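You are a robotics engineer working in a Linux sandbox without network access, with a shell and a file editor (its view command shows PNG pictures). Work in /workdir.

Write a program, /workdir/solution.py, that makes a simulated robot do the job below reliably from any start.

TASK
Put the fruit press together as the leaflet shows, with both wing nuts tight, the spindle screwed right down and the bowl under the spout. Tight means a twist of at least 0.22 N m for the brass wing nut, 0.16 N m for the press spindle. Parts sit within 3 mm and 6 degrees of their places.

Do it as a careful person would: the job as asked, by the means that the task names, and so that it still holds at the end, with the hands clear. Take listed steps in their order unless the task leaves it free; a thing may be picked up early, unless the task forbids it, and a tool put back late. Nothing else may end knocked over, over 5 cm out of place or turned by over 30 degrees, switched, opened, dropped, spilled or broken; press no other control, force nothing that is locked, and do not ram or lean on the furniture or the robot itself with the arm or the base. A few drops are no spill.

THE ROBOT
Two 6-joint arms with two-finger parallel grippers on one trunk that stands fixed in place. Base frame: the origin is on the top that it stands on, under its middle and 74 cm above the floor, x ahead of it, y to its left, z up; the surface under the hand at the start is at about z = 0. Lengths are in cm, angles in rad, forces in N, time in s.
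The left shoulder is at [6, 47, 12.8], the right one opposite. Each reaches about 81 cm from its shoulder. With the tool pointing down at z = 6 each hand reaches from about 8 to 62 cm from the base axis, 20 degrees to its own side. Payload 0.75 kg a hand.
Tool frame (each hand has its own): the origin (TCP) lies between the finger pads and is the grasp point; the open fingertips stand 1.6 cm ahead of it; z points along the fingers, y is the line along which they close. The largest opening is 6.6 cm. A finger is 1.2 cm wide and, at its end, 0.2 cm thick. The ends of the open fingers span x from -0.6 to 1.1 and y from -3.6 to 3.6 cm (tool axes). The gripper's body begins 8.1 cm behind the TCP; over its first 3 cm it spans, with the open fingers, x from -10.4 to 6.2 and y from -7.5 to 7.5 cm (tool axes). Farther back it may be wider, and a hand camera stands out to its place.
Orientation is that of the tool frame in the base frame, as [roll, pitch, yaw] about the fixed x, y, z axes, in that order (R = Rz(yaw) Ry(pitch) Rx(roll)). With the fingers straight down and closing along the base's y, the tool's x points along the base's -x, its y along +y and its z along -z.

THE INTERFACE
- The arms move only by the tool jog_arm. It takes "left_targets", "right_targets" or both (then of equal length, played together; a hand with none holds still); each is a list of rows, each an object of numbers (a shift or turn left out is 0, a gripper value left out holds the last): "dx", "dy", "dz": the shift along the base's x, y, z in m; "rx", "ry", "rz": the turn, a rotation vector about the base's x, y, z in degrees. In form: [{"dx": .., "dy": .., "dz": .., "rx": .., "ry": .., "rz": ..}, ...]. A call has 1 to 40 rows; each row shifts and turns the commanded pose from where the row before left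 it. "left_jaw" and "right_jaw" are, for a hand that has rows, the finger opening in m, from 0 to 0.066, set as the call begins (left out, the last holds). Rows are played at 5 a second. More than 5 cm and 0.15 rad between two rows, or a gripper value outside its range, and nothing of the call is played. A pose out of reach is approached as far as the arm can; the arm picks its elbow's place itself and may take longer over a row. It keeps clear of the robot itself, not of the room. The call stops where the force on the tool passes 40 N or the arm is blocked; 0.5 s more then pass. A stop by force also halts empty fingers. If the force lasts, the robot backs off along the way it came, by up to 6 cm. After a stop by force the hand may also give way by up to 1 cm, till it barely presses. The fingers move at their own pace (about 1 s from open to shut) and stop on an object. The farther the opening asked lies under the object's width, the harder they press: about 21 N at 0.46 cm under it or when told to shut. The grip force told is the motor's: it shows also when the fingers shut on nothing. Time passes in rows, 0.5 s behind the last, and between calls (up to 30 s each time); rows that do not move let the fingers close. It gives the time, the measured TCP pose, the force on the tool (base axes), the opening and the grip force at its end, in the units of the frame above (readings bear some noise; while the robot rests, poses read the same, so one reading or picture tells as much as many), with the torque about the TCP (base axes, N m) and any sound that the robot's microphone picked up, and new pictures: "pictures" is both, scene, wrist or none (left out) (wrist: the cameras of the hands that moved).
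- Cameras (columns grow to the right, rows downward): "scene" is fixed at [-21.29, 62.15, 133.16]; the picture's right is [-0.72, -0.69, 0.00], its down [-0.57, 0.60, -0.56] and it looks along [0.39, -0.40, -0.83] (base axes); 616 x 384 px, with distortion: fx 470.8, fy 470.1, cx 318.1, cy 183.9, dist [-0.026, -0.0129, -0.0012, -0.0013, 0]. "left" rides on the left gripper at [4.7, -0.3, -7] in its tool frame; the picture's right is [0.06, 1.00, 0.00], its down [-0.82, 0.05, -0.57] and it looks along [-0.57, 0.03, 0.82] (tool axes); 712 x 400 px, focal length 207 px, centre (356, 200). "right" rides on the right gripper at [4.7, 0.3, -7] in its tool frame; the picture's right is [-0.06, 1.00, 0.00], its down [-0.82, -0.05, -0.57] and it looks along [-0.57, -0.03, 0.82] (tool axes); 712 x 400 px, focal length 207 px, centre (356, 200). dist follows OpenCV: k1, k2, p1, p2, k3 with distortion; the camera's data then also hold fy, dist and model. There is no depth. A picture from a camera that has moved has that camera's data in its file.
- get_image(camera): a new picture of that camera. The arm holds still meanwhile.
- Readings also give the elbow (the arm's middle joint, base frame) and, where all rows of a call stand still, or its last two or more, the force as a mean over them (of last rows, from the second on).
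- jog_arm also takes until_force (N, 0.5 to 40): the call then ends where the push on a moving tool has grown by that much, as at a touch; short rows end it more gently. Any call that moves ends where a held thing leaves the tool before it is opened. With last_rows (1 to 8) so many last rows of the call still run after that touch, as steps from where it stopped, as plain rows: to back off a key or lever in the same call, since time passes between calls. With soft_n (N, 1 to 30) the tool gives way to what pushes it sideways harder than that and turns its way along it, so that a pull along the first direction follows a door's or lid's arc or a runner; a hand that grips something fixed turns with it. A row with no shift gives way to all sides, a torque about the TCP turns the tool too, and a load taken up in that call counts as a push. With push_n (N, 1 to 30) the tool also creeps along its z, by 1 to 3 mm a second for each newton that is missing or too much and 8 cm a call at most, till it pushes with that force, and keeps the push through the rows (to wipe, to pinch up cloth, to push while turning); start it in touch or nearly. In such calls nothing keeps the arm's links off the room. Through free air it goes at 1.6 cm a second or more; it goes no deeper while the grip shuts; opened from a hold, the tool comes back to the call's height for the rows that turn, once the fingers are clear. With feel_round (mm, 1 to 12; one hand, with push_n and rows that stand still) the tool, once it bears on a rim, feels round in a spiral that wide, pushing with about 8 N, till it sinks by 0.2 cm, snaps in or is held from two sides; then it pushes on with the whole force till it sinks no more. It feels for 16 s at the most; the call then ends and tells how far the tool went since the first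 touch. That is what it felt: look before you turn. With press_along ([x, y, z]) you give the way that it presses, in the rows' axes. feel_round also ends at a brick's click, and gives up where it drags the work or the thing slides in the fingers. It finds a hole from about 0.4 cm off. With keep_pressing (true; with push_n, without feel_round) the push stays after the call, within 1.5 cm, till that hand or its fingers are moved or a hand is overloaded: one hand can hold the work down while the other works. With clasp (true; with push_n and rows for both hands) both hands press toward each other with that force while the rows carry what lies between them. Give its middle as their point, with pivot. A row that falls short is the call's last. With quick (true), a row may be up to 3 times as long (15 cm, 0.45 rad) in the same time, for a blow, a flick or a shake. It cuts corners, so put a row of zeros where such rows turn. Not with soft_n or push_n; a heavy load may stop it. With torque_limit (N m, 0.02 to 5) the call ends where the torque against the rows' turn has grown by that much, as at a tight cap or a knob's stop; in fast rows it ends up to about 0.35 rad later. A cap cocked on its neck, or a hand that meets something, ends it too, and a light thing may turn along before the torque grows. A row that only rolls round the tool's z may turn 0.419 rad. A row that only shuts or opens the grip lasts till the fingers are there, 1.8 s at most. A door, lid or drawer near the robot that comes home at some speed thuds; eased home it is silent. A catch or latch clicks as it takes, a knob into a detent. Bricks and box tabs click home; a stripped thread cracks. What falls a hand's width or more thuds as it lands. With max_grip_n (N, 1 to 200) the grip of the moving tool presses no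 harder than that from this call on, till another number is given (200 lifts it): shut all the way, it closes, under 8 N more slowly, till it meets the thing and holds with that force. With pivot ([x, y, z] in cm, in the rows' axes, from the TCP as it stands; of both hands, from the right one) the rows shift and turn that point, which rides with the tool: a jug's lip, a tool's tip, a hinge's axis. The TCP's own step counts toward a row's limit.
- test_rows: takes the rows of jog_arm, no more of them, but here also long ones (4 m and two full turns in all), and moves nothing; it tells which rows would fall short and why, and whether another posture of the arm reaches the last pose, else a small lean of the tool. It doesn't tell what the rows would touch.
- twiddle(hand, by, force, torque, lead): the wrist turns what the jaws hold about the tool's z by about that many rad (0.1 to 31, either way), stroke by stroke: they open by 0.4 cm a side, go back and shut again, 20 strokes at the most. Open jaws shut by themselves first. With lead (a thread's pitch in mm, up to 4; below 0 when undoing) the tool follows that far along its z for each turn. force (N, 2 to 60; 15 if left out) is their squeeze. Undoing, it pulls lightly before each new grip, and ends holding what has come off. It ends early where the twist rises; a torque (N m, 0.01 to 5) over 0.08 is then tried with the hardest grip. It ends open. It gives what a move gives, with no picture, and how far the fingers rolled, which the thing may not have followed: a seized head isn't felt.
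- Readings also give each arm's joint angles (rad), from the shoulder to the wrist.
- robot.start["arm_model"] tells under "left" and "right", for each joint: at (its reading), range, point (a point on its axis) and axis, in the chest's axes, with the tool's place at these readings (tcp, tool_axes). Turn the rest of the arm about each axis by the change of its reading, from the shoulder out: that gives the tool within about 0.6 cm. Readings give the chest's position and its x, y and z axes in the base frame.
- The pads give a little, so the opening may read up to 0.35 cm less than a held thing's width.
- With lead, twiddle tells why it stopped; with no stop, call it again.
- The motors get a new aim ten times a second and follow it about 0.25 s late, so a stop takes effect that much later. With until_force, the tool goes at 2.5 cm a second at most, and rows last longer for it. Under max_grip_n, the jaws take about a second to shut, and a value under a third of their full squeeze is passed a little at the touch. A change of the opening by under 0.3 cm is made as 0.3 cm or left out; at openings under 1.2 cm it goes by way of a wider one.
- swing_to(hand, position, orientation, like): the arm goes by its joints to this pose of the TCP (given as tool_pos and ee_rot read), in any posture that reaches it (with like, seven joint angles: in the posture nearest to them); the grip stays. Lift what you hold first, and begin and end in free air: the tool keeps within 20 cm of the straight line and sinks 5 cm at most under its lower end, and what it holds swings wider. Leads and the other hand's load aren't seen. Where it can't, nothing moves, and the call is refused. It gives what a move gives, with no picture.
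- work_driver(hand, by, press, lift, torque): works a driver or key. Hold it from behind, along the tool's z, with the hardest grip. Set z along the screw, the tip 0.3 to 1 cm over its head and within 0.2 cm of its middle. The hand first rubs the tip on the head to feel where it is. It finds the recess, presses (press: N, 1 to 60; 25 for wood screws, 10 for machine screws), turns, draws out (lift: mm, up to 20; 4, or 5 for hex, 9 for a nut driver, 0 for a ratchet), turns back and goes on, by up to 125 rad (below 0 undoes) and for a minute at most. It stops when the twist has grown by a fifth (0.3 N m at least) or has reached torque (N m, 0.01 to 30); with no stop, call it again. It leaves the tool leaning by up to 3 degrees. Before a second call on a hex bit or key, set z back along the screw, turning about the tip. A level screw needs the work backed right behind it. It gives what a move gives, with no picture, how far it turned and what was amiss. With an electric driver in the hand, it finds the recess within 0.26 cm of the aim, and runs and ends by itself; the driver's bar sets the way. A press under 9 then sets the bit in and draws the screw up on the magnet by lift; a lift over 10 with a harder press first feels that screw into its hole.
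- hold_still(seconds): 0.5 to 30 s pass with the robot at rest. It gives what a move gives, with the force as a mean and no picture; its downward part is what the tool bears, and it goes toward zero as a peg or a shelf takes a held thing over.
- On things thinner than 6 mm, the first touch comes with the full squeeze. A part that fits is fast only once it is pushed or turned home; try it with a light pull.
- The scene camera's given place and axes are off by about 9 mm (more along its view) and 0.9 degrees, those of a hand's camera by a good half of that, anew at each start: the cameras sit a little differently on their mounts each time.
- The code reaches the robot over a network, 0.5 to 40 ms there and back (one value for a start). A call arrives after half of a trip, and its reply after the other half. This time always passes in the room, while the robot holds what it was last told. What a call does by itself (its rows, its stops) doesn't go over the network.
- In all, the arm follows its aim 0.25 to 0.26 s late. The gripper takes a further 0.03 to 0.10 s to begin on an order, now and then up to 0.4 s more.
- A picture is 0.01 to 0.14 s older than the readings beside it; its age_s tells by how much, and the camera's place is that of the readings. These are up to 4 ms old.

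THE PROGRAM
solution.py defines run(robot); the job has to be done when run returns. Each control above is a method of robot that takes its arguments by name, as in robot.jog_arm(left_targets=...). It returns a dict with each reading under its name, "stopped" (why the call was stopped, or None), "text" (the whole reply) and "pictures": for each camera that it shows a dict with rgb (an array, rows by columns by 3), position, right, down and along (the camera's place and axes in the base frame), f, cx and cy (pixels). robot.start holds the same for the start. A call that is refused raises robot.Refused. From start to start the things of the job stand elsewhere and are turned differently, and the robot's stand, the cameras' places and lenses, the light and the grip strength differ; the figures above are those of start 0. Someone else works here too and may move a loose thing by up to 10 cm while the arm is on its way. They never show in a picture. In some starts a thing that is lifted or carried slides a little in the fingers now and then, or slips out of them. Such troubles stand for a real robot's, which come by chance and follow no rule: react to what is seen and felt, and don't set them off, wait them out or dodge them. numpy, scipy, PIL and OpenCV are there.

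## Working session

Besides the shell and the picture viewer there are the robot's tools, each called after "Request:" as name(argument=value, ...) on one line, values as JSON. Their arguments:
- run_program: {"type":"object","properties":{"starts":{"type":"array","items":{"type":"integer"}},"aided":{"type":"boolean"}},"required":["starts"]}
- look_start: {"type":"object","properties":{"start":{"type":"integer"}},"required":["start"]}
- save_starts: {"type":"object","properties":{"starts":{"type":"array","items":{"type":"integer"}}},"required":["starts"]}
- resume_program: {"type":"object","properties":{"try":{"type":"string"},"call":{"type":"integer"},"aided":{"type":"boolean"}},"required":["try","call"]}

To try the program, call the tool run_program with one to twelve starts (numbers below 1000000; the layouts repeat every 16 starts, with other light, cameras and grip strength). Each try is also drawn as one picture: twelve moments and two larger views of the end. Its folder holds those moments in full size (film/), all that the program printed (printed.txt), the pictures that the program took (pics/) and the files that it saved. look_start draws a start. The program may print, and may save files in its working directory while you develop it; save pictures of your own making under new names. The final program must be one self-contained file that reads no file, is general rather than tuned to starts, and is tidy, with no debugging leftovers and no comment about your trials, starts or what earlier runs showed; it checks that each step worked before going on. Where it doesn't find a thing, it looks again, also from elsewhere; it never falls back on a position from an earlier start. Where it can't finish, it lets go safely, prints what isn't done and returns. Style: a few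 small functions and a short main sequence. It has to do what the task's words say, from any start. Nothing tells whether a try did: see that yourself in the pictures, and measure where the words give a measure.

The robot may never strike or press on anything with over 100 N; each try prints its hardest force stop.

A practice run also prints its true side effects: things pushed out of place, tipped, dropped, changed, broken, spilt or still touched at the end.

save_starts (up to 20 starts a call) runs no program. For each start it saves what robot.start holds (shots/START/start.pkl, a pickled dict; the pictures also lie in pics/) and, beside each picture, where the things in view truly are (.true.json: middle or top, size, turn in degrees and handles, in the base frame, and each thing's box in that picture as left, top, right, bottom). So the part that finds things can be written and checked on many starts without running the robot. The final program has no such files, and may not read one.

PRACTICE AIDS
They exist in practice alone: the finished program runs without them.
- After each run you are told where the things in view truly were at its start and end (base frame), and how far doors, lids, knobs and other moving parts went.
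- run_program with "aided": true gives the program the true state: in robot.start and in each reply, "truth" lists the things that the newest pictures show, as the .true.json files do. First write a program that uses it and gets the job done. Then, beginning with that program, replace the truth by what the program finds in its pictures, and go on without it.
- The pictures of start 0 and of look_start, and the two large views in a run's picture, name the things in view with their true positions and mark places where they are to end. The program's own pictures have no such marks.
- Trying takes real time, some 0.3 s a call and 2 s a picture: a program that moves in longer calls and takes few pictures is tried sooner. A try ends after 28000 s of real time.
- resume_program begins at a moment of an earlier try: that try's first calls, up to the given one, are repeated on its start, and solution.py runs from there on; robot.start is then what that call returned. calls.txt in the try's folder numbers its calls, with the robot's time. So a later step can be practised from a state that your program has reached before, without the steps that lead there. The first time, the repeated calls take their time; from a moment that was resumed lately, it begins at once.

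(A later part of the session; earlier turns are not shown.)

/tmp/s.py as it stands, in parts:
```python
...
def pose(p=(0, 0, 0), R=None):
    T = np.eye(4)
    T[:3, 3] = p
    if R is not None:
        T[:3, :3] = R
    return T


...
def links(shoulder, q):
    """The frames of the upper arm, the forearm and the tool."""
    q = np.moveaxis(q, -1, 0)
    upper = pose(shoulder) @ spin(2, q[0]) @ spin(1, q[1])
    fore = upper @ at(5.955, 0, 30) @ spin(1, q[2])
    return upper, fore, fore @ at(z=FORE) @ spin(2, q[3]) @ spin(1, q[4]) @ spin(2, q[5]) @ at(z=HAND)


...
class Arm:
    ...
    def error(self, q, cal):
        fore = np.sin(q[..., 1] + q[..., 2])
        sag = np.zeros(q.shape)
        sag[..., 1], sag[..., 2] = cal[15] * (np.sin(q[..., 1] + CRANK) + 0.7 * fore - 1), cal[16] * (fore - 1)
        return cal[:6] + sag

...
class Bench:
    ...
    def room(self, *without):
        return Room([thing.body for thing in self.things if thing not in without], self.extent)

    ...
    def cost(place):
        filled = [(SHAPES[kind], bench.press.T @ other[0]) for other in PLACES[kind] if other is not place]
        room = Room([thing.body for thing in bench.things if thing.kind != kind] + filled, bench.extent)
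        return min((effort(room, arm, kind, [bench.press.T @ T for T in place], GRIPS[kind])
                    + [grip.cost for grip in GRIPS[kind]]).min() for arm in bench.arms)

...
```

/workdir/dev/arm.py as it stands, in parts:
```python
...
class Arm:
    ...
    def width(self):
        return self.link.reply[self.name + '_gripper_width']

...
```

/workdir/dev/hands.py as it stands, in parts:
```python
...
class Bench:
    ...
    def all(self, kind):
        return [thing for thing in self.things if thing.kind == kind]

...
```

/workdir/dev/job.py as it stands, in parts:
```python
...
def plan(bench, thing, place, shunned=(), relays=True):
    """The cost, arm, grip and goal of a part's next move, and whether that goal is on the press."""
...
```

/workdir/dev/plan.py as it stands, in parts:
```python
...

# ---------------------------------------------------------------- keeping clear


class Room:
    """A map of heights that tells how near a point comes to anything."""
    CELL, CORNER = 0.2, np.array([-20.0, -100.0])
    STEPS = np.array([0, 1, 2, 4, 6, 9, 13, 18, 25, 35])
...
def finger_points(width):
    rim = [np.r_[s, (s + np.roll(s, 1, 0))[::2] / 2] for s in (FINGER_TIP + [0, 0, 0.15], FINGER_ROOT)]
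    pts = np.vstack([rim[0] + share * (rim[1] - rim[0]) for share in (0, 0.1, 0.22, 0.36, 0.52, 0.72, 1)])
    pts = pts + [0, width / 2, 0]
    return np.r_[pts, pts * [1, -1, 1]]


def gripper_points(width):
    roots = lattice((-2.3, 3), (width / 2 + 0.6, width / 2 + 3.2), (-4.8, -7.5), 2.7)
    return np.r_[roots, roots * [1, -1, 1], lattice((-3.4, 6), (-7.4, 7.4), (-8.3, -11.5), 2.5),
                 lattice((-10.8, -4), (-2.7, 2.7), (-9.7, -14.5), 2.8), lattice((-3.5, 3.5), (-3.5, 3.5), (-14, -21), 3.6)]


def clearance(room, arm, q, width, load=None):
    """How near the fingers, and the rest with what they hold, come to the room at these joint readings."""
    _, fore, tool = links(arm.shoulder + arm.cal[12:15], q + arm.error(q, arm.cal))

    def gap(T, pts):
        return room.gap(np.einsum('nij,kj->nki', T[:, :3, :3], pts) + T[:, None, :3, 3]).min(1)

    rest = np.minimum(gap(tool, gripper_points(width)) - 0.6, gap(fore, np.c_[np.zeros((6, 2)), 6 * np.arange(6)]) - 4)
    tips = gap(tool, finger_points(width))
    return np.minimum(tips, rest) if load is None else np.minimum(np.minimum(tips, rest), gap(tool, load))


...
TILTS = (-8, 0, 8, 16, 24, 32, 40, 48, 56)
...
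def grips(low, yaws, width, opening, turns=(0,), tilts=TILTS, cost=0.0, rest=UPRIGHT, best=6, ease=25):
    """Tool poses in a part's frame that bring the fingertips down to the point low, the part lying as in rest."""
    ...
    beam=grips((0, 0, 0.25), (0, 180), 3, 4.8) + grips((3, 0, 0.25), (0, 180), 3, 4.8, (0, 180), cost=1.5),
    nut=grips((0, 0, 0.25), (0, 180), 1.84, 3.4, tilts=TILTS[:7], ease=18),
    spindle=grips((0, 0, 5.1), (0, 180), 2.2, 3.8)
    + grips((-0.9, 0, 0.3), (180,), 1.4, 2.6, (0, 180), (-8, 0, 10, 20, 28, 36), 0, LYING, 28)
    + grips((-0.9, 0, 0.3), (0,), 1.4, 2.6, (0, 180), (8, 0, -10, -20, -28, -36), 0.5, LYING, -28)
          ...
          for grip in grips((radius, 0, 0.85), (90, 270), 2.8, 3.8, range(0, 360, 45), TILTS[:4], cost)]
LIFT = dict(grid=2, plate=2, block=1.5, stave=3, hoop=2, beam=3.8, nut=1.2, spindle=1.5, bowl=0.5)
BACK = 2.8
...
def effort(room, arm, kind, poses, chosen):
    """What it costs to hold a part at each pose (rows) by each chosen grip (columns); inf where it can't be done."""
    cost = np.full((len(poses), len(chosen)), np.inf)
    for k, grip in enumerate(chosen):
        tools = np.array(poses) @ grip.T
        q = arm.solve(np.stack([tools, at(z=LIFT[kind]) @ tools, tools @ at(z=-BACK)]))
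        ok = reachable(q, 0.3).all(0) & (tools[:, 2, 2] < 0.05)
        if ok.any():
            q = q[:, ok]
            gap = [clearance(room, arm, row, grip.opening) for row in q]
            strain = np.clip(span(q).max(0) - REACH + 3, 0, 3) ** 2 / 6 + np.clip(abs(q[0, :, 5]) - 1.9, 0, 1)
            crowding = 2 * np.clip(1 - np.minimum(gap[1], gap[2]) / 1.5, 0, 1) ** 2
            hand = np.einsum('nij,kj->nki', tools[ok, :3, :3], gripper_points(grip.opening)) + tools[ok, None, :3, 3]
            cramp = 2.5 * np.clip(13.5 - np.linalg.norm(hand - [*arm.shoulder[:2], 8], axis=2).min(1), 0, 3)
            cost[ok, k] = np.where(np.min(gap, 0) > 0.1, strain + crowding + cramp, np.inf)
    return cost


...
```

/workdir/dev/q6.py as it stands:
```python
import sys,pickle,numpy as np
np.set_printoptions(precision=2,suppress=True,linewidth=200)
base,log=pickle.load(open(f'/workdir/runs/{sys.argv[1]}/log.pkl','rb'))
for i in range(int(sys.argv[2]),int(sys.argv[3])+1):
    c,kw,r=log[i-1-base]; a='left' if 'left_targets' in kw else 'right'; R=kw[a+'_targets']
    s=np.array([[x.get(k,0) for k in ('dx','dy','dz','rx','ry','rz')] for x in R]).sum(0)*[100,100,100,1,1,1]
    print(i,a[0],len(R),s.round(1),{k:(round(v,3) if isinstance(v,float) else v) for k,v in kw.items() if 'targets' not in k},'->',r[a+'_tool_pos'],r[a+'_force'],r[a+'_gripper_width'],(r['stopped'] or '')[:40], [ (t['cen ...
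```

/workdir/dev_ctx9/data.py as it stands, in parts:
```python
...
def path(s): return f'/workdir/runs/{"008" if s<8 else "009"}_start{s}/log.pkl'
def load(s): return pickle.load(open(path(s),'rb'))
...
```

```bash
cd /workdir/dev; cat > u3.py <<'E'
import pickle,numpy as np
from job import *
from scipy.optimize import differential_evolution
side,Q,bad,T,H,sh=pickle.load(open('self.pkl','rb'))
d=np.linalg.norm(H-(sh*[1,1,0]+[0,0,8])[:,None],axis=2).min(1)
k=d<16; side,Q,bad,T,H,sh,d=[a[k] for a in (side,Q,bad,T,H,sh,d)]
print(len(bad),bad.sum())
# shoulder-axis points in the tool frame
def feat(x):
    ya,za,xa,ra,z0,rb,h,ox=x
    base=sh*[1,1,0]+[ox,0,0]
    pts=np.r_[[[xa,y,za] for y in np.linspace(-ya,ya,7)],[[0,0,z] for z in np.linspace(z0,-20,9)]]
    rad=np.r_[[ra]*7,[rb]*9]
    P=np.einsum('nij,kj->nki',T[:,:3,:3],pts)+T[:,None,:3,3]-base[:,None]
    P[...,2]=np.maximum(P[...,2]-h,0)
    return (np.linalg.norm(P,axis=2)-rad).min(1)
def loss(x):
    f=feat(x); return np.log1p(np.exp(np.clip(np.where(bad,f,-f)/0.3,-30,30))).sum()
r=differential_evolution(loss,[(0,9),(-14,-4),(-4,4),(3,16),(-12,2),(3,16),(0,25),(-4,4)],seed=1,maxiter=300,popsize=15,tol=1e-3)
print(r.x.round(2),r.fun); f=feat(r.x)
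print('bad',np.sort(f[bad])[-12:].round(1)); print('good',np.sort(f[~bad])[:12].round(1))
for i in np.nonzero((f>0)==bad)[0]: print(bad[i],f[i].round(1),(T[i,:3,3]-sh[i]*[1,1,0]).round(1),np.degrees(Q[i]).round())
E
python u3.py
```

```text
507 79
[ 2.5  -4.   -0.41 15.58 -5.68  6.16  2.18  0.82] 87.78189159876578
bad [0.3 0.4 0.4 0.4 0.5 0.6 0.6 0.6 0.7 0.8 0.8 5.6]
good [-1.1 -0.7 -0.6 -0.3 -0.3 -0.3 -0.3 -0.2 -0.2 -0.2 -0.2 -0.1]
True 0.6 [  9.5 -11.1   6.6] [-38. -21. 146.  -9.  70. -18.]
True 0.2 [ 5.5 11.5  8.7] [  58.  -28.  146.    4.   76. -152.]
True 0.0 [14.2  2.3  8.7] [-12. -29. 147.  16.  73.  43.]
False -1.1 [16.6 -4.1  3.1] [ 24.  -6. 151. -37.  63. 138.]
False -0.2 [ 9.4 -4.1 12. ] [ -8. -52. 150.  -8.  82. -90.]
False -0.1 [ 7.8 -8.8 12. ] [-106.  -16.  148.   30.   97. -153.]
False -0.6 [16.1  6.   3. ] [ -18.    2.  146.   35.   70. -147.]
True 0.4 [12.9  9.1  6.1] [   9.   -8.  142.   21.   76. -131.]
False -0.2 [  7.2 -13.7   4.7] [ -88.   -6.  144.   21.   72. -135.]
False -0.3 [ 1.  15.8  4.5] [  55.   -6.  145.   26.   72. -143.]
True 0.1 [-3.1 16.5  7. ] [  49.   -4.  151.   43.   79. -153.]
True 0.3 [13.2  8.2  6.7] [ 41. -22. 146.  -8.  68. 128.]
False -0.0 [10.7  0.2 12. ] [-14. -50. 149.   8.  81.  88.]
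True 0.7 [13.7  6.7  6.1] [ 46.  -4. 139. -16.  80. 128.]
False -0.3 [ 8.6 -6.2 12. ] [ 13. -39. 150. -24.  91. 135.]
True 0.6 [ 6.3 11.4  8.6] [  53.  -21.  143.    5.   80. -155.]
False -0.1 [ 8.4 -3.7 12. ] [ -57.  -31.  146.   15.   94. -154.]
True 0.1 [18.5 -3.9  2.9] [ -58.    6.  149.   47.   69. -150.]
False -0.2 [ 7.6  2.7 12. ] [ 36. -43. 148.  -6.  90. 157.]
True 0.8 [ 1.9  9.  13.3] [133. -46. 150. -22.  96. 120.]
True 0.1 [13.2 -7.1  8.8] [-38. -36. 150.   8.  67.  79.]
False -0.2 [11.8 -1.7 10.6] [ 10. -39. 148. -11.  79. 109.]
True 0.4 [11.  -7.1  8.6] [-23. -21. 143.  -7.  79. 152.]
True 0.1 [  0.3 -16.3   4.8] [-110.  -20.  150.   20.   60.   45.]
False -0.0 [ 7.7  5.2 12. ] [ 34. -53. 150.   0.  83. -57.]
True 0.3 [11.  -9.5  5.9] [ -61.   -2.  139.   15.   82. -141.]
True 0.4 [10.5 -1.  12.9] [ 51. -30. 149. -26.  97. 134.]
False -0.1 [ -1.8 -15.2   1.5] [-84.  -8. 148. -11.  58. -21.]
True 0.2 [10.4  9.7  8.6] [ 23. -28. 147.  15.  74.  38.]
True 0.5 [-4.  15.4  7. ] [ 95. -31. 151.   9.  61.  84.]
False -0.3 [  6.6 -10.    8.8] [ -59.  -37.  150.    2.   74. -154.]
True 0.3 [ 8.  12.4  5.9] [  34.   -2.  139.   17.   81. -140.]
True 0.6 [13.1  0.5  8.3] [ 18. -10. 139. -10.  86. 153.]
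True 5.6 [-0.3 -8.3 20. ] [-22. -32. 142. -27. 120. 149.]
False -0.7 [10.7 -3.4  9.6] [ 12. -22. 146. -16.  86. 130.]
True 0.8 [  8.2 -11.1   8.8] [-61. -34. 148.   5.  71.  36.]
False -0.3 [16.5 -0.   3. ] [ -30.    6.  140.   25.   74. -150.]
```

```bash
cd /workdir/dev; cat > u4.py <<'E'
import pickle,numpy as np
from job import *
from scipy.optimize import differential_evolution
side,Q,bad,T,H,sh=pickle.load(open('self.pkl','rb'))
d=np.linalg.norm(H-(sh*[1,1,0]+[0,0,8])[:,None],axis=2).min(1)
k=(d<16)&(np.linalg.norm(T[:,:3,3]-sh,axis=1)>11); side,Q,bad,T,H,sh,d=[a[k] for a in (side,Q,bad,T,H,sh,d)]
def feat(x):
    ya,za,ra,h,ox,sz=x
    base=sh*[1,1,0]+[ox,0,h]
    pts=np.array([[0,y,za] for y in (-ya,ya)])
    P=np.einsum('nij,kj->nki',T[:,:3,:3],pts)+T[:,None,:3,3]-base[:,None]
    P[...,2]*=sz
    return (np.linalg.norm(P,axis=2)-ra).min(1)
def loss(x):
    f=feat(x); return np.log1p(np.exp(np.clip(np.where(bad,f,-f)/0.3,-30,30))).sum()
for szr in ((1,1.0001),(0.3,2)):
    r=differential_evolution(loss,[(0,9),(-14,2),(3,25),(-10,15),(-4,4),szr],seed=1,maxiter=300,popsize=15,tol=1e-3)
    print(r.x.round(2),r.fun); f=feat(r.x)
    print('bad',np.sort(f[bad])[-12:].round(1)); print('good',np.sort(f[~bad])[:12].round(1))
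E
python u4.py; grep -n "hoop" /workdir/runs/042_start52/notes.txt | head -20 | cut -c1-200; awk -F'[][]' '$2>=380 && $2<=420' /workdir/runs/042_start52/notes.txt | grep -v cand | cut -c1-220 | tail -22
```

```text
[ 2.97 -2.77 14.71  1.91  0.81  1.  ] 57.092778868401496
bad [0.2 0.3 0.3 0.4 0.4 0.4 0.4 0.4 0.4 0.5 0.6 0.6]
good [-1.  -0.9 -0.6 -0.4 -0.4 -0.4 -0.3 -0.3 -0.3 -0.1 -0.  -0. ]
[ 2.75 -2.81 14.52  5.46  0.55  1.46] 51.17441196629693
bad [0.1 0.1 0.1 0.2 0.2 0.2 0.3 0.3 0.4 0.5 0.6 0.8]
good [-0.8 -0.7 -0.7 -0.6 -0.3 -0.3 -0.2 -0.1 -0.1 -0.   0.   0.1]
289:[492] PLAN hoop 4.01 left 1.15 tilt 8 [ 0.  0. 13.] up1.0 True
291:[494] spot hoop 0.61 [-0.2 -0.1  0.3 -0.2 -0.1 -0.3]
292:[496] spot hoop 0.56 [ 0.  -0.2  0.3 -0.3 -0.2 -0. ]
301:[510]   cand hoop [0. 0. 1.] 0.85 0.72 0.45 [50.31 46.29  0.85]
302:[510] RELOCATE hoop [50.31 46.29  0.85] t0 T [50.6 45.8  0.9] y176 t0 f0.0
303:[510] PLAN hoop 4.01 left 1.15 tilt 8 [ 0.  0. 13.] up1.0 True
305:[512] spot hoop 0.58 [-0.1 -0.1  0.4 -0.2 -0.2  0.2]
306:[514] spot hoop 0.56 [ 0.2  0.   0.4 -0.4 -0.2 -0.1]
322:[535] REFIT hoop 1 0.05 -0.17 [ 1.7 -3.  -0.4 -1.9  1.6 -4.4] T [13.4 34.9  5.9] y7 t142 f-1.3
323:[535] REFIT hoop 16 0.09 -0.2 [  4.2   2.1   0.   27.8 -28.6  -1.3] T [13.4 34.9  5.9] y7 t142 f-1.3
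325:[554]   cand hoop [ 0. -0.  1.] 0.46 0.3 0.08 [12.33 35.98  0.85]
326:[574]   cand hoop [ 0. -0.  1.] 0.5 0.32 0.03 [12.34 35.92  0.85]
327:[574]   cand hoop [-0. -0.  1.] 0.28 0.32 0.55 [ 7.98 44.85  0.85]
328:[574] RELOCATE hoop LOST T [13.5 34.8  5.8] y8 t142 f-1.3
366:arm.Mishap: the hoop is lost
[381] spot stave 0.64 [-0.1 -0.3 -0.3  0.1  0.2 -0.7]
[387] at grasp [-0.8  0.5 -0.4  0.1  0.1  0.3] [0.1 0.1 2.1]
[389] width 1.08
[391] held [0.72 0.68 0.68 0.63] [ 1.1 -0.1 -0.8  0.3 -0.4 -0.3] hang -3.6 t0
[391] travel left [1.5, 0.2] 60
[394] held [0.72 0.69 0.69 0.63] [ 0.  -0.1 -0.1  0.1 -0.  -0. ] hang -3.6 t1
[394] press 0.66 [-0.4  0.2  1.  -0.1 -0.4 -0. ]
[396] hover [ 0.3 -2.4  1.1 -0.5 -0.2  0.1] T [-6.2  2.4 13.5] y157 t0 f9.5
[397] held [0.72 0.69 0.69 0.62] [ 0. -0. -0.  0. -0.  0.] hang -3.6 t1
[397] press 0.66 [-0.9  0.2  0.9 -0.2 -0.3 -0.1]
[402] hover [ 1.2  0.9  1.1 -0.1 -0.2  0.3] T [-6.1  2.6 12.2] y158 t0 f8.2
[403] lower 0.8 [ 1.8 -1.  13.8 -0.7 -0.6  0.3] [ 2.5 -1.4  8.5] T [-6.1  2.6 11.8] y158 t1 f7.8
[405] held [0.72 0.69 0.69 0.62] [ 0.  -0.  -0.1 -0.   0.1 -0. ] hang -3.6 t1
[409] hover [-0.5  1.8  0.4  0.6  0.  -0.3] T [-6.3  2.7 12.2] y157 t1 f8.1
[410] lower 0.8 [ 0.1 -1.  12.6 -0.5 -0.4 -0.2] [ 0.6  0.5 -0.2] T [-6.3  2.5 11.6] y157 t0 f7.6
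[412] held [0.72 0.69 0.69 0.62] [ 0.  -0.  -0.1  0.1  0.1 -0. ] hang -3.6 t1
[414] hover [-0.1  0.1 -1.4  0.  -0.1  0.1] T [-6.2  2.7 12. ] y158 t1 f8.0
[415] lower 0.8 [-2.  -2.2 12.3 -0.6  0.3  0. ] [ 1.6 -4.6 10.5] T [-6.3  2.6 11.7] y158 t3 f7.6
[417] SLID [0.55 0.67 0.68 0.6 ] [ 0.5 -0.  -0.9 -0.3  3.3 -0.3] hang -3.6 t4
```

```bash
cd /workdir/dev; sed -n 289,328p /workdir/runs/042_start52/notes.txt | cut -c1-220; python q6.py 042_start52 522 529 hoop; ls /workdir/runs/042_start52/pics | tail -42 | head -6
```

```text
[492] PLAN hoop 4.01 left 1.15 tilt 8 [ 0.  0. 13.] up1.0 True
[492] travel left [0.9, 2.4] 25
[494] spot hoop 0.61 [-0.2 -0.1  0.3 -0.2 -0.1 -0.3]
[496] spot hoop 0.56 [ 0.  -0.2  0.3 -0.3 -0.2 -0. ]
[499] at grasp [-0.6  0.2  1.   0.1 -0.3 -0.1] [0.7 0.1 0.8]
[501] width 1.11
[503] SLID [0.52 0.5  0.56 0.44] [-0.2 -0.   0.3  1.2 -0.1 -0.2] hang -1.8 t0
[503] travel left [1.0, 2.7, 3.1, 1.1] 43
[504] !! '' stopped in row 8 (left hand): the held thing left the tool; the commanded pose is now the measured one []
[504] MISHAP stopped in row 8 (left hand): the held thing left the tool; the commanded pose is now the measured one T [50.6 45.8  0.9] y176 t0 f0.0
[506] travel left [3.1] 10
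[508] travel left [3.1] 8
[510]   cand hoop [0. 0. 1.] 0.85 0.72 0.45 [50.31 46.29  0.85]
[510] RELOCATE hoop [50.31 46.29  0.85] t0 T [50.6 45.8  0.9] y176 t0 f0.0
[510] PLAN hoop 4.01 left 1.15 tilt 8 [ 0.  0. 13.] up1.0 True
[510] travel left [3.1] 18
[512] spot hoop 0.58 [-0.1 -0.1  0.4 -0.2 -0.2  0.2]
[514] spot hoop 0.56 [ 0.2  0.   0.4 -0.4 -0.2 -0.1]
[519] at grasp [-0.4  0.4  0.7 -0.3 -0.1  0.6] [ 1.2 -0.1  0.8]
[521] width 1.11
[523] SLID [0.54 0.52 0.56 0.49] [-0.1 -0.   0.6  1.4 -0.2 -0.2] hang -1.9 t0
[523] travel left [0.8, 3.0, 1.1] 47
[524] !! '' stopped in row 31 (left hand): the held thing left the tool; the commanded pose is now the measured one []
[524] MISHAP stopped in row 31 (left hand): the held thing left the tool; the commanded pose is now the measured one T [26.9 29.1  8.2] y83 t76 f-2.8
[526] travel left [3.1] 11
[528] travel left [3.1] 8
[530] travel left [3.1] 11
[531] travel right [3.1] 16
[533] travel right [3.1] 8
[535] press 0.64 [-0.2  0.6  1.   0.1 -0.1  0. ]
[535] press 0.7 [ 0.4  0.7  1.4 -0.1 -0.3 -0. ]
[535] press 0.52 [ 0.5  0.1  1.1 -0.1 -0.   0. ]
[535] press 0.59 [ 0.5 -0.2  0.6 -0.1  0.2 -0.1]
[535] REFIT hoop 1 0.05 -0.17 [ 1.7 -3.  -0.4 -1.9  1.6 -4.4] T [13.4 34.9  5.9] y7 t142 f-1.3
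[535] REFIT hoop 16 0.09 -0.2 [  4.2   2.1   0.   27.8 -28.6  -1.3] T [13.4 34.9  5.9] y7 t142 f-1.3
[535] travel right [3.1] 18
[554]   cand hoop [ 0. -0.  1.] 0.46 0.3 0.08 [12.33 35.98  0.85]
[574]   cand hoop [ 0. -0.  1.] 0.5 0.32 0.03 [12.34 35.92  0.85]
[574]   cand hoop [-0. -0.  1.] 0.28 0.32 0.55 [ 7.98 44.85  0.85]
[574] RELOCATE hoop LOST T [13.5 34.8  5.8] y8 t142 f-1.3
522 l 7 [ 0.4 -0.3  3.1  0.4 -1.2 -1.2] {} -> [57.6, 45.56, 3.44] [0.4, -0.2, -5.2] 1.11  [([50.4, 45.9, 1.7], 0)]
523 l 1 [0 0 0 0 0 0] {'pictures': 'wrist'} -> [57.62, 45.56, 3.47] [0.2, 0.2, -5.0] 1.11  [([50.4, 45.9, 1.7], 0)]
524 l 40 [ -27.2  -39.    22.    -5.7  -10.3 -199.9] {} -> [35.8, 12.28, 29.59] [0.4, 0.6, -2.4] 0.0 stopped in row 31 (left hand): the held  [([26.9, 29.1, 8.2], 76)]
525 l 3 [0 0 0 0 0 0] {} -> [35.8, 12.3, 29.64] [-1.4, 1.0, -1.3] 0.0  [([13.4, 35.0, 5.9], 142)]
526 l 6 [ 0.  -0.1  2.5 -0.6 -0.4  0.1] {} -> [35.71, 12.25, 32.19] [-3.3, 3.9, -5.0] 0.0  [([13.4, 35.0, 5.9], 142)]
527 l 12 [-2.9 -0.4 -3.9  7.4  7.6 60. ] {'left_jaw': 0.066} -> [33.26, 11.79, 27.71] [4.3, -4.9, 2.4] 6.6  [([13.4, 35.0, 5.9], 142)]
528 l 1 [0 0 0 0 0 0] {'pictures': 'wrist'} -> [33.25, 11.79, 27.71] [3.8, -4.2, 2.9] 6.6  [([13.4, 34.9, 5.9], 142)]
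529 l 9 [ 11.4  11.7  -0.   -1.8  -3.4 -40.7] {'left_jaw': 0.066} -> [43.99, 23.49, 28.26] [-5.5, 2.7, -3.3] 6.6  [([13.4, 34.9, 5.9], 142)]
600_right.json
600_right.png
601_right.json
601_right.png
602_right.json
602_right.png
```

```bash
cd /workdir/dev; python - <<'E'
import re
s=open('plan.py').read()
s=s.replace('''    """How near the fingers, and the rest with what they hold, come to the room at these joint readings."""
    _, fore, tool = links(arm.shoulder + arm.cal[12:15], q + arm.error(q, arm.cal))

    def gap(T, pts):
        return room.gap(np.einsum('nij,kj->nki', T[:, :3, :3], pts) + T[:, None, :3, 3]).min(1)

    rest = np.minimum(gap(tool, gripper_points(width)) - 0.6, gap(fore, np.c_[np.zeros((6, 2)), 6 * np.arange(6)]) - 4)
    tips = gap(tool, finger_points(width))
    return np.minimum(tips, rest) if load is None else np.minimum(np.minimum(tips, rest), gap(tool, load))
''','''    """How near the arm, with what it holds, comes to the room and to its own base at these joint readings."""
    def spread(T, pts):
        return np.einsum('nij,kj->nki', T[:, :3, :3], pts) + T[:, None, :3, 3]

    _, fore, tool = links(arm.shoulder + arm.cal[12:15], q + arm.error(q, arm.cal))
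    parts = [(tool, finger_points(width), 0), (tool, gripper_points(width), 0.6),
             (fore, np.c_[np.zeros((6, 2)), 6 * np.arange(6)], 4)] + [(tool, load, 0)] * (load is not None)
    knuckles = spread(links(arm.shoulder, q)[2], KNUCKLES) - arm.shoulder - BASE
    return np.min([room.gap(spread(T, pts)).min(1) - radius for T, pts, radius in parts]
                  + [np.linalg.norm(knuckles, axis=2).min(1) - BASE_RADIUS], 0)
''')
s=s.replace('''# ---------------------------------------------------------------- keeping clear

''','''# ---------------------------------------------------------------- keeping clear

KNUCKLES = np.array([[0, -3, -2.8], [0, 3, -2.8]])
BASE, BASE_RADIUS = np.array([0.8, 0, -10.9]), 15.3  # the robot keeps the knuckles out of this ball under a shoulder

''')
s=s.replace('''            hand = np.einsum('nij,kj->nki', tools[ok, :3, :3], gripper_points(grip.opening)) + tools[ok, None, :3, 3]
            cramp = 2.5 * np.clip(13.5 - np.linalg.norm(hand - [*arm.shoulder[:2], 8], axis=2).min(1), 0, 3)
            cost[ok, k] = np.where(np.min(gap, 0) > 0.1, strain + crowding + cramp, np.inf)
''','''            cost[ok, k] = np.where(np.min(gap, 0) > 0.1, strain + crowding, np.inf)
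''')
s=s.replace('''    nut=grips((0, 0, 0.25), (0, 180), 1.84, 3.4, tilts=TILTS[:7], ease=18),
''','''    nut=grips((0, 0, 0.25), (0, 180), 1.84, 3.4, tilts=TILTS[:7], ease=18)
    + grips((0, 0, 0.9), (90, 270), 4.46, 5.7, tilts=(-24, -16, *TILTS[:4]), cost=8),
''')
open('plan.py','w').write(s)
E
cat q13.py q14.py | head -30; cat drops.py
```

```text
import sys,pickle,re
from replay import *
run=sys.argv[1]; base,log=pickle.load(open(f'/workdir/runs/{run}/log.pkl','rb'))
calls=[int(re.match(r'\[(\d+)\]',l)[1]) for l in open(f'/workdir/runs/{run}/notes.txt') if '] turned' in l][int(sys.argv[2]):int(sys.argv[3])]
for i in calls:
    c,kw,r=log[i-1-base]; a='left' if 'left_targets' in kw else 'right'; p=log[i-2-base][2]
    s=np.array([[x.get(k,0) for k in ('dx','dy','dz')] for x in kw[a+'_targets']]).sum(0)*1000
    J=lambda r:np.degrees(np.array(r[a+'_joint angles']))
    print(i,'cmd',s.round(1),'moved',(10*(np.array(r[a+'_tool_pos'])-p[a+'_tool_pos'])).round(1),'q0',J(p).round(0)[[1,3,5,6]],'dq',(J(r)-J(p)).round(1),'F',p[a+'_force'],r[a+'_force'])
from replay import *
import sys,time
b,R=bench_at('041_start47','nut0t'); D.out=sys.stdout; os.chdir('/tmp')
th=[t for t in b.all('nut') if not t.placed][0]; th.T=b.press.T@at(-0.55,11.84,18.96,54.68)
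views=[view_at(b,R,c) for c in calls_with_pictures(R,821,830)]
for v in views: v.T=b.press.T@inv(b.sight(v))@v.T
t=time.time(); T=b.refit(th,views); print(len(views),time.time()-t,T is not None and (inv(b.press.T)@T))
if T is not None: th.T=T
ims=[]
for v in views:
    u,w=np.rint(v.pixels(th.middle)).astype(int); im=vw.big(np.clip(np.pad(v.rgb,((50,50),(50,50),(0,0)))[w:w+100,u:u+100],0,255).astype(np.uint8)[:,:,::-1].copy(),4)
    for p in (outline(v,th.shape,th.T,b.bodies(th),gap=2)['uv']-[u-50,w-50]+.5)*4: cv2.circle(im,tuple(p.astype(int)),1,(255,255,0),-1)
    ims.append(im)
cv2.imwrite('/workdir/v/a.png',np.hstack(ims))
"""practice only: open the fingers in mid travel, to exercise the recovery"""
from job import *
import exp_full, job
def arm_drops(budget,seed):
    rng=np.random.default_rng(seed); go=Bench.go; budget=dict(budget)
    def dropping(self,arm,T,spare=None,jaw=None):
        th=arm.held
        if th and budget.get(th.kind,0)>0 and (arm.tool@arm.grasp)[2,2]>.7 and self.press.covers((T@arm.grasp)[:3,3]) and not self.press.covers((arm.tool@arm.grasp)[:3,3]):
            legs=route(self.room(th),arm,arm.solve(T),arm.width,put(arm.grasp,part_points(th.shape)))
            if not legs: return go(self,arm,T,spare,jaw)
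            starts=[arm.q]+[q for q,_ in legs]
            path=np.vstack([arm.spaced([a,b],np.clip(1.6*gap,.7,4)) for a,(b,gap) in zip(starts,legs)])
            P=(arm.place(path)@arm.grasp)[:,:3,3]
            ok=[k for k in range(5,len(path)) if not any(t.covers(P[k]+d) for t in self.others(th) for d in np.array([[0,0,0],[2,0,0],[-2,0,0],[0,2,0],[0,-2,0]]))]
            if ok:
                k=rng.choice(ok); budget[th.kind]-=1
                arm.play(path[:k-2],hold=0); arm.play(path[k-2:k+1],jaw=6.6,hold=6); arm.play([],jaw=0,hold=6)
                note('DROP',th.kind,P[k]); raise Mishap('dropped for practice')
        return go(self,arm,T,spare,jaw)
    Bench.go=dropping
```

```bash
cd /workdir/dev; cat > u5.py <<'E'
import sys,glob,pickle,time
sys.path.insert(0,sys.argv[1])
from job import *
import job
runs={}
for d in sorted(glob.glob('/workdir/runs/04[12]_*')+glob.glob('/workdir/runs/039_*')):
    if os.path.exists(d+'/surveyed.pkl'): runs[int(d.split('start')[1])%16]=d
for lay,d in sorted(runs.items()):
    b=pickle.load(open(d+'/surveyed.pkl','rb'))[1]
    for t in b.things: t.shape=SHAPES[t.kind]
    out=[]
    for kind in PLACES:
        for th in b.all(kind)[:2 if kind=='nut' else 1]:
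            c,arm,g,goal,last=plan(b,th,PLACES[kind][0])
            out.append('%s %.1f%s%d%s'%(kind[:2],c,arm.name[0].upper() if last else arm.name[0],round(np.degrees(np.arccos(-(th.T@g.T)[2,2]))),'w'*(g.width>4.3 and kind in('nut','stave'))))
    print(lay,' | '.join(out),flush=True)
E
mkdir -p /tmp/old && cp *.py /tmp/old/ && cp ../dev_ctx9/plan.py /tmp/old/plan_old.py; diff /tmp/old/plan_old.py plan.py | head -60
```

```text
7a8,10
> KNUCKLES = np.array([[0, -3, -2.8], [0, 3, -2.8]])
> BASE, BASE_RADIUS = np.array([0.8, 0, -10.9]), 15.3  # the robot keeps the knuckles out of this ball under a shoulder
> 
54,55c57,59
<     """How near the fingers, and the rest with what they hold, come to the room at these joint readings."""
<     _, fore, tool = links(arm.shoulder + arm.cal[12:15], q + arm.error(q, arm.cal))
---
>     """How near the arm, with what it holds, comes to the room and to its own base at these joint readings."""
>     def spread(T, pts):
>         return np.einsum('nij,kj->nki', T[:, :3, :3], pts) + T[:, None, :3, 3]
57,62c61,66
<     def gap(T, pts):
<         return room.gap(np.einsum('nij,kj->nki', T[:, :3, :3], pts) + T[:, None, :3, 3]).min(1)
< 
<     rest = np.minimum(gap(tool, gripper_points(width)) - 0.6, gap(fore, np.c_[np.zeros((6, 2)), 6 * np.arange(6)]) - 4)
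<     tips = gap(tool, finger_points(width))
<     return np.minimum(tips, rest) if load is None else np.minimum(np.minimum(tips, rest), gap(tool, load))
---
>     _, fore, tool = links(arm.shoulder + arm.cal[12:15], q + arm.error(q, arm.cal))
>     parts = [(tool, finger_points(width), 0), (tool, gripper_points(width), 0.6),
>              (fore, np.c_[np.zeros((6, 2)), 6 * np.arange(6)], 4)] + [(tool, load, 0)] * (load is not None)
>     knuckles = spread(links(arm.shoulder, q)[2], KNUCKLES) - arm.shoulder - BASE
>     return np.min([room.gap(spread(T, pts)).min(1) - radius for T, pts, radius in parts]
>                   + [np.linalg.norm(knuckles, axis=2).min(1) - BASE_RADIUS], 0)
125c129,130
<     nut=grips((0, 0, 0.25), (0, 180), 1.84, 3.4),
---
>     nut=grips((0, 0, 0.25), (0, 180), 1.84, 3.4, tilts=TILTS[:7], ease=18)
>     + grips((0, 0, 0.9), (90, 270), 4.46, 5.7, tilts=(-24, -16, *TILTS[:4]), cost=8),
130a136,137
> NUDGES = [grip for radius, cost in ((6.45, 0), (7.7, 4))  # one pad meets the hoop from outside, or a stave from inside
>           for grip in grips((radius, 0, 0.85), (90, 270), 2.8, 3.8, range(0, 360, 45), TILTS[:4], cost)]
180,182c187
<             hand = np.einsum('nij,kj->nki', tools[ok, :3, :3], gripper_points(grip.opening)) + tools[ok, None, :3, 3]
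<             cramp = 2.5 * np.clip(13.5 - np.linalg.norm(hand - [*arm.shoulder[:2], 8], axis=2).min(1), 0, 3)
<             cost[ok, k] = np.where(np.min(gap, 0) > 0.1, strain + crowding + cramp, np.inf)
---
>             cost[ok, k] = np.where(np.min(gap, 0) > 0.1, strain + crowding, np.inf)
```

```bash
cd /workdir/dev; python - <<'E'
s=open('/tmp/old/plan_old.py').read()
s=s.replace("    nut=grips((0, 0, 0.25), (0, 180), 1.84, 3.4),","    nut=grips((0, 0, 0.25), (0, 180), 1.84, 3.4, tilts=TILTS[:7], ease=18),")
s=s.replace("LIFT = dict","NUDGES=[]\nLIFT = dict")
open('/tmp/old/plan.py','w').write(s)
E
(cd /tmp/old; python u5.py /tmp/old > /tmp/old.txt) & python u5.py /workdir/dev > /tmp/new.txt; wait; cat /tmp/new.txt; echo; diff /tmp/old.txt /tmp/new.txt | grep '^<'
```

```text
0 gr infL8 | pl 4.0R8 | bl 4.0R8 | st 9.7l8 | ho 8.0l8 | be 4.1R8 | nu 4.1R8 | nu 4.1R8 | sp 4.8R26 | bo 4.0R8
1 gr 4.0L8 | pl 4.0R8 | bl 5.9R24 | st 5.0L16 | ho 4.0L8 | be 6.7R8 | nu 4.1R8 | nu 4.1R8 | sp 4.7R9 | bo 4.0R8
2 gr 4.0L8 | pl 4.9L24 | bl 5.9R24 | st 5.2L0 | ho 4.0L8 | be 8.3r8 | nu 4.7R0 | nu 4.1R8 | sp 8.0R6 | bo 4.0R8
3 gr 5.4L16 | pl 6.2R40 | bl 5.8L32 | st 5.0L8 | ho 4.0L8 | be 8.1r8 | nu 6.4R16 | nu 5.1R24 | sp 4.5R27 | bo 4.2L16
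4 gr 4.4L16 | pl 4.3R16 | bl 4.6R24 | st 5.0L24 | ho 4.0L8 | be 5.1R32 | nu 4.1R8 | nu 4.1R8 | sp 4.5R29 | bo 4.0R8
5 gr 4.4L16 | pl 4.2R16 | bl 4.6R24 | st 5.2L24 | ho 4.1L8 | be 5.1R32 | nu 4.1R8 | nu 4.1R8 | sp 8.1R5 | bo 4.0R8
6 gr 4.0L8 | pl 6.2R40 | bl 7.8L48 | st 4.1L8 | ho 4.0L8 | be 8.2r8 | nu 5.5R16 | nu 5.1R24 | sp 7.9R48 | bo 4.0L8
7 gr infL8 | pl 6.2R40 | bl 8.8r8 | st 4.0L8 | ho 4.0L8 | be 8.4r0 | nu 5.7R24 | nu 5.2R24 | sp 7.7R48 | bo 4.8R24
8 gr 8.0l8 | pl 4.0R8 | bl 4.0R8 | st 11.4l8w | ho 8.0l8 | be 4.0R8 | nu 4.2R8 | nu 4.2R8 | sp 8.0R6 | bo 4.0R8
9 gr infL8 | pl 4.2R16 | bl 5.4R16 | st 5.6L24 | ho 4.0L8 | be 6.8R16 | nu 4.1R8 | nu 4.1R8 | sp 4.0R29 | bo 4.0R8
10 gr 4.8L16 | pl 4.0R8 | bl 4.1R8 | st 5.3L24 | ho 4.2L16 | be 4.1R8 | nu 4.2R0 | nu 12.1R0w | sp 4.2R17 | bo 4.1R0
11 gr 4.0L8 | pl 4.5R16 | bl 4.6R24 | st 4.7L8 | ho 4.0L8 | be 8.3r0 | nu infL8 | nu 4.1R8 | sp 4.6R12 | bo 4.0R8
12 gr 4.5L16 | pl 4.2R16 | bl 4.6R16 | st 5.9L24 | ho 4.2L8 | be 5.6R24 | nu 4.1R8 | nu 4.8R8 | sp 4.1R19 | bo 4.0R8
13 gr 4.0L8 | pl 4.2L16 | bl 4.4R16 | st 4.0L8 | ho 4.0L8 | be 5.4R24 | nu infL8 | nu 4.1R8 | sp 4.0R28 | bo 4.4R8
14 gr 4.5L8 | pl 4.5L24 | bl 9.9r24 | st 4.0L8 | ho 4.0L8 | be 8.0r8 | nu 5.1R24 | nu 6.7R24 | sp 8.0R4 | bo 4.2L16
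15 gr 4.0L8 | pl 4.5R24 | bl 5.3R24 | st 4.1L8 | ho 4.0L8 | be 5.3R32 | nu 4.1R8 | nu 12.6R8w | sp 8.0R5 | bo 4.0R8

< 0 gr 16.2l8 | pl 4.0R8 | bl 4.0R8 | st 9.7l8 | ho 8.0l8 | be 4.1R8 | nu 6.5R24 | nu 4.1R8 | sp 4.8R26 | bo 4.1R0
< 1 gr 4.0L8 | pl 4.0R8 | bl 5.4R24 | st 5.0L16 | ho 4.0L8 | be 6.7R8 | nu 4.9R16 | nu 4.1R8 | sp 4.7R9 | bo 4.0R8
< 2 gr 4.0L8 | pl 4.9L24 | bl 8.8R48 | st 5.2L0 | ho 4.0L8 | be 8.3r8 | nu 9.0R8 | nu 4.1R8 | sp 8.0R6 | bo 4.0R8
< 3 gr 10.5L16 | pl 6.2R40 | bl 5.8L32 | st 5.0L8 | ho 4.0L8 | be 8.1r8 | nu 9.7R16 | nu 5.1R24 | sp 4.5R27 | bo 4.2L16
< 5 gr 4.4L16 | pl 4.2R16 | bl 4.6R24 | st 5.2L24 | ho 4.1L8 | be 5.1R32 | nu 5.2R16 | nu 4.4R8 | sp 8.1R5 | bo 4.0R8
< 6 gr 8.3l8 | pl 6.2R40 | bl 7.8L48 | st 4.1L8 | ho 4.0L8 | be 8.2r8 | nu 5.5R16 | nu 5.1R24 | sp 7.9R48 | bo 4.0L8
< 7 gr 11.8L8 | pl 6.2R40 | bl 9.1r16 | st 4.0L8 | ho 4.0L8 | be 8.4r0 | nu 5.7R24 | nu 5.2R24 | sp 7.7R48 | bo 4.8R24
< 9 gr 12.5L16 | pl 4.2R16 | bl 5.4R16 | st 5.6L24 | ho 4.0L8 | be 6.8R16 | nu 4.1R8 | nu 4.1R8 | sp 4.0R29 | bo 4.0R8
< 10 gr 4.8L16 | pl 4.0R8 | bl 4.1R8 | st 5.3L24 | ho 4.2L16 | be 4.1R8 | nu 5.3R16 | nu 11.9R16 | sp 4.2R17 | bo 4.3R8
< 11 gr 4.0L8 | pl 4.5R16 | bl 4.6R24 | st 4.7L8 | ho 4.0L8 | be 8.3r0 | nu 12.3R8 | nu 4.1R8 | sp 4.6R12 | bo 4.0R8
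< 12 gr 4.5L16 | pl 4.2R16 | bl 4.6R16 | st 5.9L24 | ho 4.2L8 | be 5.6R24 | nu 4.5R8 | nu 10.1R8 | sp 4.1R19 | bo 4.0R8
< 13 gr 4.0L8 | pl 4.2L16 | bl 4.4R16 | st 4.0L8 | ho 4.0L8 | be 5.4R24 | nu 8.3R24 | nu 4.2R0 | sp 4.0R28 | bo 4.4R8
< 14 gr 4.5L8 | pl 4.5L24 | bl 10.2r32 | st 4.0L8 | ho 4.0L8 | be 8.0r8 | nu 5.1R24 | nu 6.7R24 | sp 8.0R4 | bo 4.2L16
< 15 gr 4.3L8 | pl 4.5R24 | bl 5.3R24 | st 4.1L8 | ho 4.0L8 | be 5.3R32 | nu 4.1R8 | nu 11.6R8 | sp 8.0R5 | bo 4.0R8
```

```bash
cd /workdir/dev; cat > u6.py <<'E'
import sys,glob,pickle
from job import *
# smallest model value actually reached in each run, and value at shortfalls
for d in sorted(glob.glob('/workdir/runs/04[12]_*')+glob.glob('/workdir/runs/039_*')):
    try: base,log=pickle.load(open(d+'/log.pkl','rb'))
    except: continue
    best=(99,); sh=[]
    for i,(c,kw,r) in enumerate(log):
        for n,s in (('left',1),('right',-1)):
            if n+'_targets' not in kw: continue
            T=pose(r[n+'_tool_pos'],Rotation.from_euler('xyz',r[n+'_ee_rot']).as_matrix())
            v=np.linalg.norm(put(T,KNUCKLES)-[6,47*s,12.8]-BASE,axis=1).min()-14.7
            if "robot's body" in r['text']: sh.append(round(float(v),1))
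            elif v<best[0]: best=(round(float(v),1),i+1,n,r[n+'_tool_pos'],r[n+'_gripper_width'])
    if best[0]<1.2 or sh: print(d[-11:],int(d.split('start')[1])%16,best,sh)
E
python u6.py
```

```text
039_start16 0 (-0.0, 26, 'left', [22.02, 38.53, 2.57], 1.28) []
039_start17 1 (0.9, 78, 'right', [18.52, -36.45, 2.19], 6.58) []
039_start18 2 (1.1, 113, 'right', [9.67, -29.78, 2.09], 6.59) []
039_start25 9 (-0.2, 34, 'left', [18.06, 34.39, 2.1], 1.29) [0.6]
039_start26 10 (-0.5, 704, 'right', [16.89, -60.37, 1.94], 1.69) [2.2]
039_start27 11 (0.8, 784, 'right', [17.44, -36.82, 1.81], 1.67) []
039_start29 13 (0.9, 612, 'right', [21.34, -51.61, 2.81], 1.69) []
039_start31 15 (-1.6, 710, 'right', [19.09, -37.77, 2.36], 3.38) []
041_start16 0 (0.0, 24, 'left', [22.07, 38.49, 2.6], 3.19) []
041_start17 1 (0.9, 101, 'right', [18.57, -36.47, 2.26], 4.49) []
041_start23 7 (-0.5, 26, 'left', [21.4, 54.55, 2.02], 3.2) []
041_start41 9 (-0.2, 33, 'left', [18.05, 34.3, 2.24], 3.19) [0.6]
041_start42 10 (0.7, 695, 'right', [17.36, -61.18, 2.45], 1.68) []
041_start43 11 (0.8, 664, 'right', [17.36, -36.81, 1.91], 1.69) []
041_start47 15 (-1.4, 732, 'right', [20.49, -38.85, 2.46], 3.39) []
042_start48 0 (-0.3, 24, 'left', [21.56, 38.41, 2.81], 3.2) []
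042_start49 1 (0.9, 80, 'right', [18.6, -36.49, 2.44], 4.5) []
042_start50 2 (1.1, 92, 'right', [9.81, -29.83, 2.03], 4.48) []
042_start55 7 (-0.5, 24, 'left', [21.25, 54.42, 2.43], 3.19) []
042_start61 13 (0.4, 638, 'right', [21.15, -51.7, 2.69], 3.4) []
042_start63 15 (1.7, 734, 'right', [18.84, -37.37, 9.82], 6.59) [0.3, 0.6, -0.2, 0.4, 0.4, 0.4, -0.3, 0.4, 0.4, 0.6, -0.2, 0.4, 0.4, 0.6]
```

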